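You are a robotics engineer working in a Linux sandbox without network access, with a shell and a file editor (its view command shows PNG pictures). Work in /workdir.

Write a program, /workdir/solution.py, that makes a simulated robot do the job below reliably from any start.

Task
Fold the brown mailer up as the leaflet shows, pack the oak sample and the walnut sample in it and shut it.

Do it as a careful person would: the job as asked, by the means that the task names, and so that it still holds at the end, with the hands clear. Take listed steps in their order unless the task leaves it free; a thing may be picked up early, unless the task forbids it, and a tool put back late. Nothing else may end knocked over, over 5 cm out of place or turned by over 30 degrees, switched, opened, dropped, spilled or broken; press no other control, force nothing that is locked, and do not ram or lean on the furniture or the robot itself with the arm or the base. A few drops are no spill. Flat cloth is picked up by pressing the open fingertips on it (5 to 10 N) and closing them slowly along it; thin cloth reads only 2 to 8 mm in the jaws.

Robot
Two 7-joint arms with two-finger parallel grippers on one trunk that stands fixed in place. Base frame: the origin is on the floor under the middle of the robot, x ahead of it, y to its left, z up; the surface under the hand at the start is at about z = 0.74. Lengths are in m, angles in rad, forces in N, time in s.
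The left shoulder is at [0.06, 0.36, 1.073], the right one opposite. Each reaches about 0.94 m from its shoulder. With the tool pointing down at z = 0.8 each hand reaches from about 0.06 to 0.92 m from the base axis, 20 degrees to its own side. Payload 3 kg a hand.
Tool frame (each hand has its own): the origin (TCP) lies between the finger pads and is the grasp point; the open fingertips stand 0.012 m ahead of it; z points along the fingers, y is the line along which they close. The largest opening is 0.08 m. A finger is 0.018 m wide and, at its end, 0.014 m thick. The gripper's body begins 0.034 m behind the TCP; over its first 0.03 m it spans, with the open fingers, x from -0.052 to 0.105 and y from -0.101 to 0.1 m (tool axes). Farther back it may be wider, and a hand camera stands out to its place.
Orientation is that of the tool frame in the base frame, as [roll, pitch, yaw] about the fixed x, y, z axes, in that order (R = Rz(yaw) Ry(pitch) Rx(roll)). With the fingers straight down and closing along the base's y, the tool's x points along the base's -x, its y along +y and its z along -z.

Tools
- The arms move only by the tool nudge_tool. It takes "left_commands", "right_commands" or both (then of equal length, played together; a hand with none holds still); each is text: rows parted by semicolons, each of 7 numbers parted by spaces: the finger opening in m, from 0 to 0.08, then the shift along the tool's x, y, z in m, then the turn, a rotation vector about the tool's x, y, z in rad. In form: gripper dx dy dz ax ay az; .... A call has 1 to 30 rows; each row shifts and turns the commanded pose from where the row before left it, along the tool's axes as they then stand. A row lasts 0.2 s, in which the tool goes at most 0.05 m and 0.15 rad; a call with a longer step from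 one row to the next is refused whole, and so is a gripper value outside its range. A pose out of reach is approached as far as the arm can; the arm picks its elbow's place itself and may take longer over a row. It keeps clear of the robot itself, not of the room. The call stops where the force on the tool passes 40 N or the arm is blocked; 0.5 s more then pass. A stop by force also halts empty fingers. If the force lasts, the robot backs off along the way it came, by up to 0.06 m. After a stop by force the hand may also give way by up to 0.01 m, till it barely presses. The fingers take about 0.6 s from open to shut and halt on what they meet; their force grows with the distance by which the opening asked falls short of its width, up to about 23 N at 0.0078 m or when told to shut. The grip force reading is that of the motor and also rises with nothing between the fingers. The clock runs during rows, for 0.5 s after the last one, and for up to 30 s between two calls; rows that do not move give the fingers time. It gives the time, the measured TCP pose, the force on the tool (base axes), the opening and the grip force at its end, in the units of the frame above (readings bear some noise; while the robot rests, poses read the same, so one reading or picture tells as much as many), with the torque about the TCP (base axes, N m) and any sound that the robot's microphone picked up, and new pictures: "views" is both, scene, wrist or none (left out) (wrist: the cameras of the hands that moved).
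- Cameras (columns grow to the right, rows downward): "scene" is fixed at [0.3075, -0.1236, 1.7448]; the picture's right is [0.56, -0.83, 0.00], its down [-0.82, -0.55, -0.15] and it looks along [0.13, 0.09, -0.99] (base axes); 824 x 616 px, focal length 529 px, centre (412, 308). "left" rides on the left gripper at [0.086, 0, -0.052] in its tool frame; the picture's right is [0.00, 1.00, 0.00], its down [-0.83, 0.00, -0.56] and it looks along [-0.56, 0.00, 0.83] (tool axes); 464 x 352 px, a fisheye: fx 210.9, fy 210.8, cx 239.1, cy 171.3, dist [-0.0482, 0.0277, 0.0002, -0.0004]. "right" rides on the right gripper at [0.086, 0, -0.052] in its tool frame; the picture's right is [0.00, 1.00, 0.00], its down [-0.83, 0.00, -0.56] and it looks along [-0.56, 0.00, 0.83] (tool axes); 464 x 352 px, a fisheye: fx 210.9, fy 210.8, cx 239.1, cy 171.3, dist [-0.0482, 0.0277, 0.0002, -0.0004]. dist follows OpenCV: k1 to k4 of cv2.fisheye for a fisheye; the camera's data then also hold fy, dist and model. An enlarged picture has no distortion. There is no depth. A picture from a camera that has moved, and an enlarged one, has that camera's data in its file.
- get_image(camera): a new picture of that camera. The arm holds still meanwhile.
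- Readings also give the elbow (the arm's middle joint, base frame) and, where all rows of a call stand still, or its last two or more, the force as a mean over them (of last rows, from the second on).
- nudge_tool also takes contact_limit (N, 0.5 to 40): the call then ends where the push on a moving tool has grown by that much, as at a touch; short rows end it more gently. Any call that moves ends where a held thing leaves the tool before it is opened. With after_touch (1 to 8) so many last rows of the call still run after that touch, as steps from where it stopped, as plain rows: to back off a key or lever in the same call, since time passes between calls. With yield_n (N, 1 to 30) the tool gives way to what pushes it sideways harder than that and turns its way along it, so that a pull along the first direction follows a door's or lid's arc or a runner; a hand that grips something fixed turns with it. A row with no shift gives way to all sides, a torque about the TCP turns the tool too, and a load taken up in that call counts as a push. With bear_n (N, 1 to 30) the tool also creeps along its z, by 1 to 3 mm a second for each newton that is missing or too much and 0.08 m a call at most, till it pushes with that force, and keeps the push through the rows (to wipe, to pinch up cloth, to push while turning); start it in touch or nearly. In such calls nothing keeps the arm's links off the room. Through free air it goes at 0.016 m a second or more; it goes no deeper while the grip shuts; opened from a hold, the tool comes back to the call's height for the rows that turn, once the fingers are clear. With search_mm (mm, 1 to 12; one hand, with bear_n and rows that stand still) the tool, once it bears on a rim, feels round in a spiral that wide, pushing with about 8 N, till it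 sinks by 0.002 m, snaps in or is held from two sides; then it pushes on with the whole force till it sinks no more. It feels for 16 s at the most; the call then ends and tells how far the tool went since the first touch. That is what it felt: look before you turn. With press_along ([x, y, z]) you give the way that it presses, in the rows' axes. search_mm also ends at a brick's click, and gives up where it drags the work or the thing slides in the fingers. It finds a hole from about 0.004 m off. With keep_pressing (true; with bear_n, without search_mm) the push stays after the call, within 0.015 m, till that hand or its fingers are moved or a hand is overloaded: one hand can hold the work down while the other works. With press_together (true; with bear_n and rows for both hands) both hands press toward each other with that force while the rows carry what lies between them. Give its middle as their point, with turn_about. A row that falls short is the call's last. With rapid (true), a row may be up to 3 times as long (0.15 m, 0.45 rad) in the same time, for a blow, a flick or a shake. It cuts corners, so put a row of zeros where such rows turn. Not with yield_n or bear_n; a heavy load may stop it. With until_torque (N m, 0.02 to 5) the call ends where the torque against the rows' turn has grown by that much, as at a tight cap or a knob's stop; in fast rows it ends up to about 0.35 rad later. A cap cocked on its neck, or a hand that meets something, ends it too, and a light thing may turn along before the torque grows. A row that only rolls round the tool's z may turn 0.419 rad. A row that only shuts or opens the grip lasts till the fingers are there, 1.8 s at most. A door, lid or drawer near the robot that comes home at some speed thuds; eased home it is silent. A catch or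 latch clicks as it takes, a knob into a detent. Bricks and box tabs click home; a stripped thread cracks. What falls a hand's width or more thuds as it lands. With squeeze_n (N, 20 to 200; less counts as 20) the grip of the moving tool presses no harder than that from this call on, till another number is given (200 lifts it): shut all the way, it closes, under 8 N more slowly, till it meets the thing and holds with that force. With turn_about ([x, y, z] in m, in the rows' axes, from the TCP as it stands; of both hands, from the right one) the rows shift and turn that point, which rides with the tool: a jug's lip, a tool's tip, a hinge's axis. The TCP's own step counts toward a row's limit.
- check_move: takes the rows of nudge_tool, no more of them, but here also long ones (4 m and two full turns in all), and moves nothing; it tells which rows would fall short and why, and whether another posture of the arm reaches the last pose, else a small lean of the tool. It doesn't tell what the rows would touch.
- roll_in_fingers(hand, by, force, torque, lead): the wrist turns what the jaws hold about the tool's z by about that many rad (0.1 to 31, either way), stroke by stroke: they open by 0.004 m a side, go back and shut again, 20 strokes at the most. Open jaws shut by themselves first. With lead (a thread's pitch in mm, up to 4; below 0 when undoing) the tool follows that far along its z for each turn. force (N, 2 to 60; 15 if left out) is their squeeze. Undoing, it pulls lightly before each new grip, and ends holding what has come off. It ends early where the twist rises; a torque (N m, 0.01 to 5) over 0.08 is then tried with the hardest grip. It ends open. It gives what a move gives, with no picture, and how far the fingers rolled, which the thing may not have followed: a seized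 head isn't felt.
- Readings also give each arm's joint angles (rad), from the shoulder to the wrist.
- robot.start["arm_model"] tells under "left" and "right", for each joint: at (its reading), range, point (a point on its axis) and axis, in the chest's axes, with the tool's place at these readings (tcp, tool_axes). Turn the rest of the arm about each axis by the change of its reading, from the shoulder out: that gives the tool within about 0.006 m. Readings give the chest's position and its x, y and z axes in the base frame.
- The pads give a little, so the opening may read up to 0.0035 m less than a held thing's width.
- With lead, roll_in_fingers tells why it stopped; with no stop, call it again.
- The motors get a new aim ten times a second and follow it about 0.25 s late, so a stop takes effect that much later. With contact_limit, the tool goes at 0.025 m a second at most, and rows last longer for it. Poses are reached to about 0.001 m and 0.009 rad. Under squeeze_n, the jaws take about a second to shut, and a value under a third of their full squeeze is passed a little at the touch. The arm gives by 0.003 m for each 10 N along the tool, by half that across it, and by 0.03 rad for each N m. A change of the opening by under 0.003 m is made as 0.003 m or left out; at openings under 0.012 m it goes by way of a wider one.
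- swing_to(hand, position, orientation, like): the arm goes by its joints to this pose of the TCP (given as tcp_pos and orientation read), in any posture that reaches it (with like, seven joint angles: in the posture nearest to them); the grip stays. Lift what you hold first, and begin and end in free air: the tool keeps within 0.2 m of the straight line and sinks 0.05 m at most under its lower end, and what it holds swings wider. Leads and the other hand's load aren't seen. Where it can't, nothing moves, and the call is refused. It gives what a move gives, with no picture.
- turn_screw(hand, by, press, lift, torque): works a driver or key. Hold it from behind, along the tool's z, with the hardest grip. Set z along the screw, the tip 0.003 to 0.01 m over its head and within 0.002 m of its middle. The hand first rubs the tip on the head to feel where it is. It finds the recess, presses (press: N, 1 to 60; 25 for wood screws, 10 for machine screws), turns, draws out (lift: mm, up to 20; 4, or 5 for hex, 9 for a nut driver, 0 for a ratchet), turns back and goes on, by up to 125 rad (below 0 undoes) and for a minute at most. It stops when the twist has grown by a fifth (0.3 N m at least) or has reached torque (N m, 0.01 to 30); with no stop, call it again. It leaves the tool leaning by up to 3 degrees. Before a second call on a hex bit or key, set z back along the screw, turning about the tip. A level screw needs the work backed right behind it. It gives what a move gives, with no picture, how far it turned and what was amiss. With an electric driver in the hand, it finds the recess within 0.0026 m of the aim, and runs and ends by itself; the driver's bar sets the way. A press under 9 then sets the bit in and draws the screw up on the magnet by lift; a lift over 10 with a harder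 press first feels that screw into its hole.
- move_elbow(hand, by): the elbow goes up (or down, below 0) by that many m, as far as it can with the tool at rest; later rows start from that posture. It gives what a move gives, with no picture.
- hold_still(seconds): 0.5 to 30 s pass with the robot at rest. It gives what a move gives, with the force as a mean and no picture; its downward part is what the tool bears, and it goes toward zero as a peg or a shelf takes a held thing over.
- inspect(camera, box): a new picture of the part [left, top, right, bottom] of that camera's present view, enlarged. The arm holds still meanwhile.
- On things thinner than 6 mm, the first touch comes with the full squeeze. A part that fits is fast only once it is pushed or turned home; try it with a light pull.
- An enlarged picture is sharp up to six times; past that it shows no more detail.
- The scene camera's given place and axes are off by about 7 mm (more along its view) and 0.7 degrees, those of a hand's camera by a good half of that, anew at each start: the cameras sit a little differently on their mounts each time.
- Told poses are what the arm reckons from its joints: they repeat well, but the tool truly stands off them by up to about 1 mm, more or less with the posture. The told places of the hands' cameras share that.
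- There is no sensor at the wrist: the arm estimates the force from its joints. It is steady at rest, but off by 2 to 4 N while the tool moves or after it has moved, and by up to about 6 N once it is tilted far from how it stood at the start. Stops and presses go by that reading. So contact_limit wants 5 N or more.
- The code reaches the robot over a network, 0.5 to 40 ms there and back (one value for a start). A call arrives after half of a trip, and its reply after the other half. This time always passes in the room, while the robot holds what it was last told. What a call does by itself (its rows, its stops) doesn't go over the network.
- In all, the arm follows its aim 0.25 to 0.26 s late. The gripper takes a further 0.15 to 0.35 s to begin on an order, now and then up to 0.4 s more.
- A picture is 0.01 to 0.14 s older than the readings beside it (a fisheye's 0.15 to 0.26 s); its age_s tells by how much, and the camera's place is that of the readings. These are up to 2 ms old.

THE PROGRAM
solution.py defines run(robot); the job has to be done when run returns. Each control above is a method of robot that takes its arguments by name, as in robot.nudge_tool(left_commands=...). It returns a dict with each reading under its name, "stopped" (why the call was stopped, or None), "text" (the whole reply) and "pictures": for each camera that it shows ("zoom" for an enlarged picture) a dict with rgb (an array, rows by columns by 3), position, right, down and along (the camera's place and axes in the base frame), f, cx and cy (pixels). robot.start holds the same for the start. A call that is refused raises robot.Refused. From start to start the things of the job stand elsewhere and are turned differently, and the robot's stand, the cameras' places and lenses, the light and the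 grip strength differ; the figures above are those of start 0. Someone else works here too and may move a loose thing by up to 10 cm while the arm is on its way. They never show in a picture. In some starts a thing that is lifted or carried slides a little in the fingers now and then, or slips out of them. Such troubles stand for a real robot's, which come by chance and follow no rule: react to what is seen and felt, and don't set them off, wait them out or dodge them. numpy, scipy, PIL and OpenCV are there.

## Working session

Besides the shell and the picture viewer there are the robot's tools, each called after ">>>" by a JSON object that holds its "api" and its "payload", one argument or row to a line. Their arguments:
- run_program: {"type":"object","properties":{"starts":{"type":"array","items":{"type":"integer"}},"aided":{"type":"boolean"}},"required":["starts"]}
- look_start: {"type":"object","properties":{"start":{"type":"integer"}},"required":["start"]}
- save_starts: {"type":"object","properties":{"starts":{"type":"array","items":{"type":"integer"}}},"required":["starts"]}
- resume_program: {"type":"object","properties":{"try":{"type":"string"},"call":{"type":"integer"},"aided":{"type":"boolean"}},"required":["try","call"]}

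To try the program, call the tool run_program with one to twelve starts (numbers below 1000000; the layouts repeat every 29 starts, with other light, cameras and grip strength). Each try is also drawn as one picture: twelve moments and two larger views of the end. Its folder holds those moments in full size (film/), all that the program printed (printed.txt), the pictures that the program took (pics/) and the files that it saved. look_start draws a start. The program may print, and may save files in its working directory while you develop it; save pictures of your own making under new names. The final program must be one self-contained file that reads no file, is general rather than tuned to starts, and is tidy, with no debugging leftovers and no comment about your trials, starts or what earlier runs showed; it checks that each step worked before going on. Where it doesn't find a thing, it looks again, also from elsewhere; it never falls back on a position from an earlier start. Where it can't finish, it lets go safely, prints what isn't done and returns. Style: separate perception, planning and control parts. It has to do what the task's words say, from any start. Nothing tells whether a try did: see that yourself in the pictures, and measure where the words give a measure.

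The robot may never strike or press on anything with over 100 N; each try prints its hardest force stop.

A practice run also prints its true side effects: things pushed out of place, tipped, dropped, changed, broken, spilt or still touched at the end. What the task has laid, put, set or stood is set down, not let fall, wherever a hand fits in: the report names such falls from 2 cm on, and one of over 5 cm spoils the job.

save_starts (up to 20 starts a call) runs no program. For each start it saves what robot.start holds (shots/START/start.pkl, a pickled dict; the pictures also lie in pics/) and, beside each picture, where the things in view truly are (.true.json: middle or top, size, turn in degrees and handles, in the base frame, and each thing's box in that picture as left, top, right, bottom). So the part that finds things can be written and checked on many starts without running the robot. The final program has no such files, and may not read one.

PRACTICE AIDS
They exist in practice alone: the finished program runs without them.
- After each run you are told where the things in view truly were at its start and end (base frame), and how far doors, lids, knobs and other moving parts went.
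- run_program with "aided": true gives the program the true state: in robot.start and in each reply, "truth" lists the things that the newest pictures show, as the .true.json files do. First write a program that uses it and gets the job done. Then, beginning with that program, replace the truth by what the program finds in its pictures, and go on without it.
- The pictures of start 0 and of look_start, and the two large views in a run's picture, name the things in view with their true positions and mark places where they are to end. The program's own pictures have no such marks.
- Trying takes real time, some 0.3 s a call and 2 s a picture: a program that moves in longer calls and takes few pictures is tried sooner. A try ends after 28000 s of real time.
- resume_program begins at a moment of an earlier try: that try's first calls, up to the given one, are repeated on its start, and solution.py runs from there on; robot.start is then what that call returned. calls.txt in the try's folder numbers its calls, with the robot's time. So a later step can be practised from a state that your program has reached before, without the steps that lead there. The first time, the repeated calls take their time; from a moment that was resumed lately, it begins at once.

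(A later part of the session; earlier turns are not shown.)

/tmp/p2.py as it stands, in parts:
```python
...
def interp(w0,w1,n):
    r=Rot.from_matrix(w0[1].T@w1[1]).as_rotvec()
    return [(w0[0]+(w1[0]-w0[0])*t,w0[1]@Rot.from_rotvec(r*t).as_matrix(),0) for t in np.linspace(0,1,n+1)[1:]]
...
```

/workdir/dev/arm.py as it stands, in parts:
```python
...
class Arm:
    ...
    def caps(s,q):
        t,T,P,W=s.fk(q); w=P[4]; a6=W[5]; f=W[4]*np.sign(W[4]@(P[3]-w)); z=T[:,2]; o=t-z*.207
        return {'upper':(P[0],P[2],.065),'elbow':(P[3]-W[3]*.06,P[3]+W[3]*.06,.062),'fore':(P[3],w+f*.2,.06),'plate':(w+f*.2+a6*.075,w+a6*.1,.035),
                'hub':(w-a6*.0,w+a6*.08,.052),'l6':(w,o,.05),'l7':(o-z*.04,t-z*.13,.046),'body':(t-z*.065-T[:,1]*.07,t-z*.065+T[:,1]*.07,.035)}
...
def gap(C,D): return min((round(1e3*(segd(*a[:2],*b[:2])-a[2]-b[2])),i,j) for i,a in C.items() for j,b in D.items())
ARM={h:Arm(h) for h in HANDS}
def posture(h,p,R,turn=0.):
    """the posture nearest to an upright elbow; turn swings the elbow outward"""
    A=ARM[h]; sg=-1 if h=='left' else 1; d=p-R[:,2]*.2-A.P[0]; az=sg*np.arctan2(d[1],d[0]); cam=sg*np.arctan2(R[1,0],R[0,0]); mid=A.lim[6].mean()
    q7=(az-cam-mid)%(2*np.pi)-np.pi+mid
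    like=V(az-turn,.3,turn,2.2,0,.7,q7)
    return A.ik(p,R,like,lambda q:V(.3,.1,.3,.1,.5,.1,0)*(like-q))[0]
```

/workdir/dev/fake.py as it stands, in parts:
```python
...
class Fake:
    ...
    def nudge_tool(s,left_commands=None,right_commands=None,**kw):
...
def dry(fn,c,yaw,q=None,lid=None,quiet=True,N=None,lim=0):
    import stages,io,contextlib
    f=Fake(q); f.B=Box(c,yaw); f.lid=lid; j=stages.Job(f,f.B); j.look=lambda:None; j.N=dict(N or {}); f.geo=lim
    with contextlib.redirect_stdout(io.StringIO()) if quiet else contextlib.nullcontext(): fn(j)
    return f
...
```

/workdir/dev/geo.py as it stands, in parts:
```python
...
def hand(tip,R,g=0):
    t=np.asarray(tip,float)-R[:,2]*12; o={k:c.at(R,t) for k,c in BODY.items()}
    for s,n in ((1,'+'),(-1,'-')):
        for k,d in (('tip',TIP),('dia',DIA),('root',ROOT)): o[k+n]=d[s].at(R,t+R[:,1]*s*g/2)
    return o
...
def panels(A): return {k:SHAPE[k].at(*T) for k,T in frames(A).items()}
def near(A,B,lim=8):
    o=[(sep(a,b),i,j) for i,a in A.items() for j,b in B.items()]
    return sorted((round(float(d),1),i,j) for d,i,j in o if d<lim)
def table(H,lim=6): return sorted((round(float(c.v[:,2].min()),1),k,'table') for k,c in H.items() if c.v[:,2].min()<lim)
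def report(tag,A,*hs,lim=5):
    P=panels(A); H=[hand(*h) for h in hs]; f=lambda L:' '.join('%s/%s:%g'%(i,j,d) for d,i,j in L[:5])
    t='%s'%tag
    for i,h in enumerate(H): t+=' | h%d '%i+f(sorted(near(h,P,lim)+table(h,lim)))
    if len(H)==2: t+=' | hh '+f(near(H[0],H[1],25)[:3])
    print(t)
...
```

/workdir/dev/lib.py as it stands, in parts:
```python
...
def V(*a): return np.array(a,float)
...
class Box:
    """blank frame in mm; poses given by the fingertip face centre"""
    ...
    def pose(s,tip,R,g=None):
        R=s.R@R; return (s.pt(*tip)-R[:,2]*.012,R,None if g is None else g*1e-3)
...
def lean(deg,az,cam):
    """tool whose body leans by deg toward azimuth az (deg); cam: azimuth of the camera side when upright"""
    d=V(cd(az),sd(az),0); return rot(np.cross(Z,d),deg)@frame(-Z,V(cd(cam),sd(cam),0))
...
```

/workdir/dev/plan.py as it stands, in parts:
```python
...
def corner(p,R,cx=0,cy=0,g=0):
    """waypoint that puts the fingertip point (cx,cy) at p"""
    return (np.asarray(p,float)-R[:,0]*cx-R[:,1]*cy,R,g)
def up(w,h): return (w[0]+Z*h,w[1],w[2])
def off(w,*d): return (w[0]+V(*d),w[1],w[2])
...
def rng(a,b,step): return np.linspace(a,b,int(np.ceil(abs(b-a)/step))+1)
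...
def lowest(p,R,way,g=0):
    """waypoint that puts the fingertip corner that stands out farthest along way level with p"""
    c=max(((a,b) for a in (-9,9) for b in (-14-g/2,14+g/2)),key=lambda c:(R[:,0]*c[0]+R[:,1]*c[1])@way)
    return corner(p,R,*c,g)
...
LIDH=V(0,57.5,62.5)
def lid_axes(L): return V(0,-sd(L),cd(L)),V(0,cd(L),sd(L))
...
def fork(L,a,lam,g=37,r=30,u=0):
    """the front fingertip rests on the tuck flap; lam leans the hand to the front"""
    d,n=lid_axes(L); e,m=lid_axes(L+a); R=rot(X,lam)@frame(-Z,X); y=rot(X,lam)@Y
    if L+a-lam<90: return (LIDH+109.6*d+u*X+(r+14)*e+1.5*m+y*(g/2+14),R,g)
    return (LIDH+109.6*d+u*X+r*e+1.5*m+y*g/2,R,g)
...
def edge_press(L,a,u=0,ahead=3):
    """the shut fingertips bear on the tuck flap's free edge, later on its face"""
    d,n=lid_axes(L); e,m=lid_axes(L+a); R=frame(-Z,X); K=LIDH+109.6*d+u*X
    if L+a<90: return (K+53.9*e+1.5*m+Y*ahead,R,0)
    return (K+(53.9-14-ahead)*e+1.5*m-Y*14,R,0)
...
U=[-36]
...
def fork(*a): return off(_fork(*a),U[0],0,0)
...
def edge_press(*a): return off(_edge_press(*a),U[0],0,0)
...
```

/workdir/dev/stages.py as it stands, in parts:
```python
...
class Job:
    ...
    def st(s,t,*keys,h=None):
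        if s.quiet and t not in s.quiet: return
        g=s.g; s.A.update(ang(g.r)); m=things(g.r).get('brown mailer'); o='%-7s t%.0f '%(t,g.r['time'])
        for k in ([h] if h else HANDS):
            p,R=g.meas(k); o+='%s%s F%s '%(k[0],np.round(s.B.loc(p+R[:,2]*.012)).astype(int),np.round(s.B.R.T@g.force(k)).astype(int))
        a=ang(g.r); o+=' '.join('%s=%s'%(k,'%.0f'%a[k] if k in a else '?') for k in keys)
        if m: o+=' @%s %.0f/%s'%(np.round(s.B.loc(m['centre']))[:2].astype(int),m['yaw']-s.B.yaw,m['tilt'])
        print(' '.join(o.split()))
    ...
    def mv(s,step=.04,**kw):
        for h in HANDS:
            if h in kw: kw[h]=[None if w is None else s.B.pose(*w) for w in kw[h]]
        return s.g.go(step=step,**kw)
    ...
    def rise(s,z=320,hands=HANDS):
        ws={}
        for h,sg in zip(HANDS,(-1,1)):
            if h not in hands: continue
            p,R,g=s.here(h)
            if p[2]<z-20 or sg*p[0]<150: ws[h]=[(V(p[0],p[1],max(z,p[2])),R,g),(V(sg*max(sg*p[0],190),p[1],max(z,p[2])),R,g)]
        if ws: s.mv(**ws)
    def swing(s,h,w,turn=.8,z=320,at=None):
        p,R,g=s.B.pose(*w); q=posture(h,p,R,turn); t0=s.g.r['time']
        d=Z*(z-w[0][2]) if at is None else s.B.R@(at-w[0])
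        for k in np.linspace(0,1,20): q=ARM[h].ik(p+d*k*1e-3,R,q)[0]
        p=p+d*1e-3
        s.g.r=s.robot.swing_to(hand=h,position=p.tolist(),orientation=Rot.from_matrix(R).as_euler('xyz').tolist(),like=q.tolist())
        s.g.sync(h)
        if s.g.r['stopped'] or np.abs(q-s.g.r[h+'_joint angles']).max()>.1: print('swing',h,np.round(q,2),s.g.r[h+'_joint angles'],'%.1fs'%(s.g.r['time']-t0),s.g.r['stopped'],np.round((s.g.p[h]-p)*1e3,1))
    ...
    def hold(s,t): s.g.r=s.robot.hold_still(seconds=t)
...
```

View /tmp/m.png

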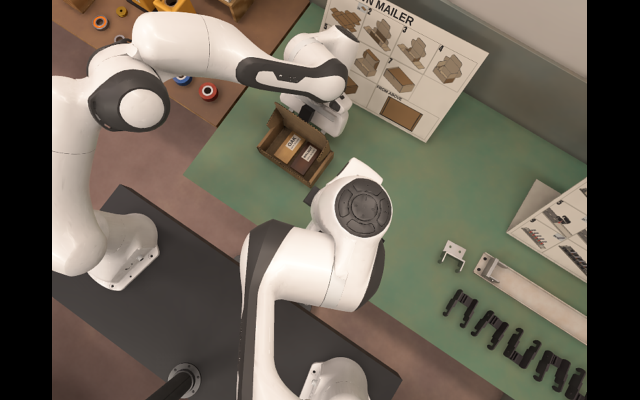

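```bash
cd /workdir/dev; python3 - <<'E'
from fake import *
from plan import *
import geo,plan
N=dict(fw=90,bw=90,row=90,rwt=81,riw=98,low=90,lwt=81,liw=98,llw=88,rlw=88,lid=7,lbe=90,lfe=90,rbe=90,rfe=90)
P=geo.panels(N); out=[]; B=Box((.52,.1),-90)
for az,ln,cam,g in [(90,42,90,76),(90,50,-90,76),(90,60,-90,76),(90,68,-90,76),(105,44,105,0),(120,44,120,0),(110,60,-70,0),(125,60,-55,0),(110,68,-70,0),(125,68,-55,0)]:
  for u in (-10,-35):
    S=lowest(V(u,58,50),lean(ln,az,cam),-Y) if g==0 else corner(V(u,58,50),lean(ln,az,cam),-9 if cam==90 else 9,0,g); H=geo.hand(*S); U[0]=u+(44 if g else 8)
    a=geo.near({k:v for k,v in H.items() if not k.startswith(('tip','dia','root'))},P,40)+geo.table(H,40)+[(40,)]
    W=[edge_press(9,0),edge_press(16,100)]+[fork(*p) for p in ((20,88,0,46),(35,113,0,36),(45,113,11,36))]
    b=min(min(geo.near(H,geo.hand(*w),60)+[(60,)]) for w in W)
    q=posture('left',*B.pose(*S)[:2],1.); CL={k:v for k,v in ARM['left'].caps(q).items() if k in('fore','plate','hub','l6')}
    G=min(gap(CL,ARM['right'].caps(posture('right',*B.pose(*w)[:2],.8))) for w in W)
    print(az,ln,cam,g,u,min(a),b,G,'rear',H['l6'].v[H['l6'].v[:,1].argmax()].round(),np.round(q,1).tolist())
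E
```

```text
90 42 90 76 -10 (10.3, 'bbox', 'lid') (23.4, 'l7', 'body') (27, 'hub', 'body') rear [-10. 291. 206.] [-0.1, 1.1, 0.7, 1.3, -0.3, 1.6, -2.6]
90 42 90 76 -35 (10.3, 'bbox', 'lid') (23.4, 'l7', 'body') (25, 'hub', 'body') rear [-35. 291. 206.] [-0.2, 1.1, 0.7, 1.4, -0.3, 1.6, -2.6]
90 50 -90 76 -10 (-2.9, 'cam', 'lid') (1.0, 'cam', 'body') (47, 'hub', 'body') rear [-10. 311. 172.] [-0.1, 1.2, 0.7, 1.1, -0.3, 1.8, 0.6]
90 50 -90 76 -35 (-2.9, 'cam', 'lid') (1.0, 'cam', 'body') (45, 'hub', 'body') rear [-35. 311. 172.] [-0.1, 1.2, 0.7, 1.2, -0.3, 1.8, 0.5]
90 60 -90 76 -10 (14.7, 'cam', 'lid') (1.0, 'cam', 'body') (73, 'hub', 'body') rear [-10. 328. 126.] [0.0, 1.4, 0.7, 0.7, -0.2, 2.1, 0.6]
90 60 -90 76 -35 (14.7, 'cam', 'lid') (1.0, 'cam', 'body') (72, 'hub', 'body') rear [-35. 328. 126.] [-0.0, 1.4, 0.7, 0.8, -0.3, 2.0, 0.5]
90 68 -90 76 -10 (13.3, 'bbox', 'table') (1.0, 'cam', 'body') (74, 'fore', 'l7') rear [-10. 336.  88.] [0.1, 1.5, 0.6, 0.6, -0.1, 2.2, 0.5]
90 68 -90 76 -35 (13.3, 'bbox', 'table') (1.0, 'cam', 'body') (66, 'fore', 'l7') rear [-35. 336.  88.] [0.1, 1.5, 0.6, 0.6, -0.2, 2.3, 0.5]
105 44 105 0 -10 (7.9, 'body', 'lid') (22.5, 'l7', 'body') (23, 'hub', 'body') rear [-22. 293. 206.] [-0.2, 1.1, 0.8, 1.4, -0.2, 1.5, -2.4]
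105 44 105 0 -35 (9.6, 'bbox', 'lid') (22.5, 'l7', 'body') (21, 'hub', 'body') rear [-47. 293. 206.] [-0.3, 1.1, 0.7, 1.4, -0.2, 1.5, -2.4]
120 44 120 0 -10 (-9.8, 'body', 'lid') (21.1, 'l7', 'body') (41, 'hub', 'body') rear [-83. 282. 206.] [-0.3, 1.1, 0.8, 1.5, -0.1, 1.3, -2.2]
120 44 120 0 -35 (2.7, 'body', 'lid') (21.1, 'l7', 'body') (39, 'hub', 'body') rear [-108.  282.  206.] [-0.4, 1.1, 0.8, 1.6, -0.2, 1.3, -2.2]
110 60 -70 0 -10 (11.4, 'body', 'lid') (-2.7, 'cam', 'body') (74, 'hub', 'body') rear [-54. 323. 136.] [-0.2, 1.3, 0.8, 1.1, -0.1, 1.7, 0.8]
110 60 -70 0 -35 (11.8, 'cam', 'lid') (-2.7, 'cam', 'body') (72, 'hub', 'body') rear [-79. 323. 136.] [-0.3, 1.3, 0.8, 1.1, -0.1, 1.7, 0.8]
125 60 -55 0 -10 (-5.6, 'body', 'lid') (-2.7, 'cam', 'body') (89, 'hub', 'body') rear [-95. 303. 162.] [-0.4, 1.3, 0.9, 1.4, -0.1, 1.5, 1.0]
125 60 -55 0 -35 (8.7, 'body', 'lid') (-2.7, 'cam', 'body') (87, 'hub', 'body') rear [-120.  303.  162.] [-0.4, 1.3, 0.9, 1.4, -0.1, 1.5, 0.9]
110 68 -70 0 -10 (13.3, 'bbox', 'table') (0.8, 'cam', 'body') (98, 'hub', 'body') rear [-57. 332.  99.] [-0.2, 1.5, 0.8, 0.9, -0.1, 1.9, 0.8]
110 68 -70 0 -35 (13.3, 'bbox', 'table') (0.8, 'cam', 'body') (97, 'hub', 'body') rear [-82. 332.  99.] [-0.2, 1.4, 0.8, 0.9, -0.1, 1.9, 0.8]
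125 68 -55 0 -10 (-3.5, 'body', 'low') (0.8, 'cam', 'body') (112, 'hub', 'body') rear [-102.  314.  126.] [-0.4, 1.4, 0.9, 1.3, -0.0, 1.6, 1.0]
125 68 -55 0 -35 (9.8, 'body', 'low') (0.8, 'cam', 'body') (111, 'hub', 'body') rear [-127.  314.  126.] [-0.4, 1.4, 0.9, 1.3, -0.0, 1.6, 0.9]
```

```bash
cd /workdir; cat >> dev/plan.py <<'E'
def back_stop(v=0): return lowest(V(-38,58+v,50),lean(62,128,-52),-Y)
def tuck_push(L,a,r,u=-30,k=0):
    """the shut fingertips' rear edge rests on the tuck flap, r from its crease"""
    d,n=lid_axes(L); e,m=lid_axes(L+a); R=lean(np.interp(L+a,(120,180),(0,18)),-90,-90); p=LIDH+109.6*d+u*X+r*e+(1.5-k)*m
    return corner(p,R,-9) if L+a>=90 else corner(p+18*e,R,9)
def edge_press(L,a,u=-30):
    d,n=lid_axes(L); e,m=lid_axes(L+a)
    return (LIDH+109.6*d+u*X+53.9*e+1.5*m,lean(0,0,-90),0) if L+a<90 else tuck_push(L,a,44.9,u)
def lid_press(L,u=-15):
    d,n=lid_axes(L); return corner(LIDH+92*d+u*X+1.5*n,lean(0,0,-90),-9)
E
cat >> dev/stages.py <<'E'
    def shut(s,h='right',L0=9,top=115,a=114):
        K=('lid','tf','llw','rlw','bw'); S=back_stop(0)
        s.rise(); s.swing('left',S,.8,at=V(-210,40,320)); s.mv(left=[(V(-170,110,130),S[1],S[2]),off(S,-15,25,10),off(S,0,8,0)]); s.mv(left=[S],step=.004); w=edge_press(L0,0); s.swing('right',w,.6); s.mv(right=[up(w,30),up(w,8)])
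        s.mv(right=[up(w,5),up(w,-1.5)],step=.002,views='wrist'); s.st('at',*K)
        Lof=lambda a:np.interp(a,(0,8,20,70),(L0,L0+3,L0+5,L0+7))
        for p,q in ((4,24),(28,60),(64,top)):
            s.mv(right=[up(edge_press(Lof(t),t),-1.5) for t in rng(p,q,4)],step=.006,views='wrist'); s.st('%d'%q,*K,h=h)
        s.hold(4)
        s.mv(right=[edge_press(Lof(t),t) for t in rng(top-6,58,8)]+[up(edge_press(Lof(58),58),15)],step=.012,views='both'); s.st('rel',*K)
        L0,a0=s.A.get('lid',13),s.A.get('tf',62); w=tuck_push(L0,a0,27); s.mv(right=[up(w,20),up(w,5)])
        path=lambda P:[tuck_push(*p,27,k=1) for A,B in zip(P,P[1:]) for p in np.linspace(A,B,7)[1:]]
        for P in (((L0,a0),(25,85)),((25,85),(45,108)),((45,108),(60,a)),((60,a),(72,a-2))):
            s.mv(right=path(P),step=.006,views='wrist'); s.st('%d/%d'%P[-1][:2],*K,h=h)
        w=tuck_push(72,a-2,27); s.mv(right=[off(w,0,-8,0),off(w,0,-18,1),off(w,0,-25,40),up(lid_press(68),15)],step=.008,views='both'); s.st('free',*K,h=h)
        s.mv(right=[lid_press(L) for L in rng(70,93,2)],step=.004,views='wrist'); s.st('93',*K,h=h); s.hold(4)
        s.mv(right=[up(lid_press(90),10),up(lid_press(90),150)],left=[off(S,0,10,0),off(S,-150,40,80)],step=.02,views='both'); s.st('end',*K); s.hold(5); s.g.r=s.robot.nudge_tool(right_commands='0 0 0 0 0 0 0',views='wrist'); s.st('later',*K,h=h)
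E
cd dev; python3 - <<'E'
from fake import *
from plan import *
import geo
N=dict(fw=90,bw=90,row=90,rwt=81,riw=98,low=90,lwt=81,liw=98,llw=88,rlw=88,lid=9,lbe=90,lfe=90,rbe=90,rfe=90)
for c in ((.5266,.1016),(.48,.05)):
    f=dry(lambda j:j.shut(),c,-91); print(f.worst,f.t,np.round(f.q['left'],2),np.round(f.q['right'],2))
S=back_stop(0); geo.report('e',N,edge_press(9,0),S,lim=15)
geo.report('e',dict(N,lid=16,tf=115),edge_press(16,115),S,lim=8)
for L,a in ((13,65),(25,85),(45,108),(72,112)): geo.report('f',dict(N,lid=L,tf=a),tuck_push(L,a,27),S,lim=8)
B=Box((.52,.1),-90); CL={k:v for k,v in ARM['left'].caps(posture('left',*B.pose(*S)[:2],.8)).items() if k in('fore','plate','hub','l6')}
for w in (up(edge_press(9,0),95),edge_press(9,0),tuck_push(25,85,27)): print(gap(CL,ARM['right'].caps(posture('right',*B.pose(*w)[:2],.6))))
E
```

```text
{'lim': (0.45, 'l2', 3), 'gap': (150, 'fore', 'l7', 13), 'lid': (999,), 'err': (0, 'r', 23), 'trunk': (999,)} 57.80000000000001 [-0.54  1.19  0.8   1.15 -0.02  1.85  0.84] [ 0.41  0.42  0.48  1.83 -0.23  0.95  1.01]
{'lim': (0.38, 'r7', 18), 'gap': (157, 'l7', 'l7', 19), 'lid': (999,), 'err': (0, 'r', 23), 'trunk': (999,)} 57.60000000000001 [-0.62  1.07  0.85  1.49  0.03  1.64  0.87] [ 0.31  0.22  0.55  2.11 -0.15  0.85  0.97]
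e | h0 tip+/tf:0 tip-/tf:0 | h1 tip+/bw:-0 tip-/bw:8.6 body/low:9.5 body/lid:10 tip+/lid:10.6 | hh 
e | h0 tip+/tf:-0.7 tip-/tf:-0.7 | h1 tip+/bw:-0 | hh 
f | h0 tip+/tf:0.2 tip-/tf:0.2 | h1 tip+/bw:-0 | hh 
f | h0 tip+/tf:-0.3 tip-/tf:-0.3 | h1 tip+/bw:-0 | hh 
f | h0 tip+/tf:-0.9 tip-/tf:-0.9 | h1 tip+/bw:-0 | hh 
f | h0 tip+/tf:-1 tip-/tf:-1 dia+/tf:2.9 dia-/tf:2.9 tip+/fw:3.6 | h1 tip+/bw:-0 | hh 
(109, 'fore', 'body')
(91, 'fore', 'body')
(116, 'fore', 'body')
```

>>> {"api": "resume_program", "payload": {
  "try": "076_start0",
  "call": 192,
  "aided": true
}}

```text
start 0: the program ran to its end; ended at 561 s after 23 calls; force stops 0; side effects: none; picture: runs/078_start0/film.png
truly, at the start (base frame, m): brown mailer middle [0.397, 0.05, 0.741], turned -93.0 degrees; oak sample middle [0.394, -0.258, 0.748], turned 83.0 degrees; brown mailer inside top [0.401, 0.05, 0.743], turned -93.0 degrees; walnut sample middle [0.621, -0.184, 0.748], turned -27.0 degrees; brown mailer left lid wing middle [0.576, 0.144, 0.741], turned to 0.0 degrees (shut 90.0, open 0.0); brown mailer left back ear middle [0.49, 0.159, 0.741], turned to 0.0 degrees (shut 90.0, open 0.0); brown mailer lid middle [0.569, 0.039, 0.741], turned to -0.0 degrees (shut 90.0, open 0.0); brown mailer back wall middle [0.484, 0.045, 0.741], turned to -0.0 degrees (shut 90.0, open 0.0); brown mailer tuck flap middle [0.651, 0.034, 0.741], turned to -0.0 degrees (shut 90.0, open 0.0); brown mailer left outer wall middle [0.405, 0.174, 0.741], turned to -0.0 degrees (shut 90.0, open 0.0); brown mailer left wall top middle [0.407, 0.207, 0.741], turned to 0.0 degrees (shut 90.0, open 0.0); brown mailer left inner wall middle [0.409, 0.241, 0.741], turned to 0.0 degrees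 (shut 90.0, open 0.0); end bracket middle [0.525, -0.438, 0.757], turned 5.0 degrees; brown mailer right lid wing middle [0.564, -0.065, 0.741], turned to 0.0 degrees (shut 90.0, open 0.0); brown mailer right back ear middle [0.476, -0.07, 0.741], turned to 0.0 degrees (shut 90.0, open 0.0); brown mailer left front ear middle [0.319, 0.17, 0.741], turned to -0.0 degrees (shut 90.0, open 0.0)
truly, at the end (base frame, m): brown mailer middle [0.531, 0.104, 0.741], turned -92.0 degrees; oak sample middle [0.538, 0.133, 0.751], turned -3.0 degrees; brown mailer inside top [0.535, 0.104, 0.743], turned -92.0 degrees; walnut sample middle [0.535, 0.074, 0.751], turned -2.0 degrees; brown mailer tuck flap middle [0.543, 0.104, 0.922], turned to 52.6 degrees (shut 90.0, open 0.0); brown mailer left lid wing middle [0.558, 0.186, 0.853], turned to 89.4 degrees (shut 90.0, open 0.0); brown mailer lid middle [0.577, 0.102, 0.857], turned to 11.1 degrees (shut 90.0, open 0.0); brown mailer left wall top middle [0.534, 0.195, 0.803], turned to 81.0 degrees (shut 90.0, open 0.0); brown mailer right lid wing middle [0.551, 0.021, 0.853], turned to 88.7 degrees (shut 90.0, open 0.0); brown mailer left outer wall middle [0.534, 0.198, 0.772], turned to 89.6 degrees (shut 90.0, open 0.0); brown mailer left inner wall middle [0.534, 0.191, 0.774], turned to 98.2 degrees (shut 90.0, open 0.0); knurled screw middle [0.718, 0.443, 0.764], turned 90.0 degrees; brown mailer front wall middle [0.474, 0.107, 0.772], turned to 89.7 degrees (shut 90.0, open 0.0); brown mailer right wall top middle [0.527, 0.014, 0.803], turned to 80.4 degrees (shut 90.0, open 0.0); brown mailer back wall middle [0.587, 0.102, 0.772], turned to 89.7 degrees (shut 90.0, open 0.0); brown mailer right inner wall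 middle [0.527, 0.018, 0.774], turned to 98.8 degrees (shut 90.0, open 0.0)
truly, parts that move: brown mailer left lid wing turns from 90 (shut) to 0 (open) degrees: 0 at the start, 0 to 89.5 on the way, 89.4 at the end; brown mailer left back ear turns from 90 (shut) to 0 (open) degrees: 0 at the start, 0 to 0 on the way, 0 at the end; brown mailer lid turns from 90 (shut) to 0 (open) degrees: -0 at the start, -0 to 31 on the way, 11.1 at the end; brown mailer back wall turns from 90 (shut) to 0 (open) degrees: -0 at the start, -0 to 91.3 on the way, 89.7 at the end; brown mailer tuck flap turns from 90 (shut) to 0 (open) degrees: -0 at the start, -0 to 115.3 on the way, 52.6 at the end; brown mailer left outer wall turns from 90 (shut) to 0 (open) degrees: -0 at the start, -0 to 89.6 on the way, 89.6 at the end; brown mailer left wall top turns from 90 (shut) to 0 (open) degrees: 0 at the start, 0 to 81 on the way, 81 at the end; brown mailer left inner wall turns from 90 (shut) to 0 (open) degrees: 0 at the start, 0 to 98.2 on the way, 98.2 at the end
at t516 l[-31 70 41] F[2 2 0] r[-30 34 225] F[ 0 -2 4] lid=9 tf=0 llw=90 rlw=89 bw=89 @[0 0] -0/0
24 t518 r[-30 -2 216] F[ 4 -4 10] lid=19 tf=10 llw=90 rlw=89 bw=89 @[0 0] -0/0
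60 t520 r[-30 -25 184] F[ 1 -3 4] lid=17 tf=59 llw=90 rlw=89 bw=89 @[-1 0] -0/1
115 t523 r[-30 -18 139] F[ 2 -4 5] lid=16 tf=114 llw=90 rlw=89 bw=89 @[0 0] -0/0
rel t530 l[-31 70 41] F[2 2 0] r[-30 -23 200] F[ 1 -2 0] lid=13 tf=66 llw=90 rlw=89 bw=90 @[0 0] -0/0
25/85 t534 r[-29 -24 154] F[ 1 -2 3] lid=23 tf=88 llw=90 rlw=89 bw=90 @[0 0] -0/0
45/108 t536 r[-29 -42 116] F[ 1 -2 2] lid=31 tf=110 llw=90 rlw=89 bw=91 @[0 2] -0/0
60/114 t538 r[-29 -50 89] F[ 1 -3 2] lid=19 tf=85 llw=90 rlw=89 bw=91 @[0 1] -0/0
72/112 t540 r[-29 -54 68] F[ 3 -4 2] lid=26 tf=101 llw=90 rlw=89 bw=91 @[0 1] -0/0
free t544 r[-14 -37 114] F[ 0 -1 1] lid=4 tf=65 llw=90 rlw=89 bw=90 @[ 3 -3] 3/7
93 t548 r[-14 -44 60] F[ 1 -4 2] lid=9 tf=78 llw=90 rlw=89 bw=90 @[1 1] 1/0
end t555 l[-180 110 122] F[ 2 2 -1] r[-15 -44 215] F[ 1 -2 0] lid=11 tf=53 llw=89 rlw=89 bw=90 @[-2 3] -0/0
later t561 r[-15 -44 215] F[ 1 -3 0] lid=11 tf=53 llw=89 rlw=89 bw=90 @[-2 3] -0/0
```

```bash
cd /workdir; ls; ls dev; wc -l dev/*.py; cat solution.py; ls runs | tail -12
```

```text
dev
pics
runs
shots
solution.py
start0
__pycache__
arm.py
fake.py
geo.py
lay.py
lib.py
mont.py
plan.py
rect.py
stages.py
   40 dev/arm.py
   57 dev/fake.py
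   91 dev/geo.py
   12 dev/lay.py
  118 dev/lib.py
   11 dev/mont.py
  199 dev/plan.py
   13 dev/rect.py
  302 dev/stages.py
  843 total
import sys; sys.path.insert(0,'/workdir/dev')
from stages import *
def run(robot):
    s=Job(robot,Box((.5266,.1016),-91)); s.look()
    s.shut()
067_start0
068_start0
069_start0
070_start0
071_start0
072_start0
073_start0
074_start0
075_start0
076_start0
077_start0
078_start0
```

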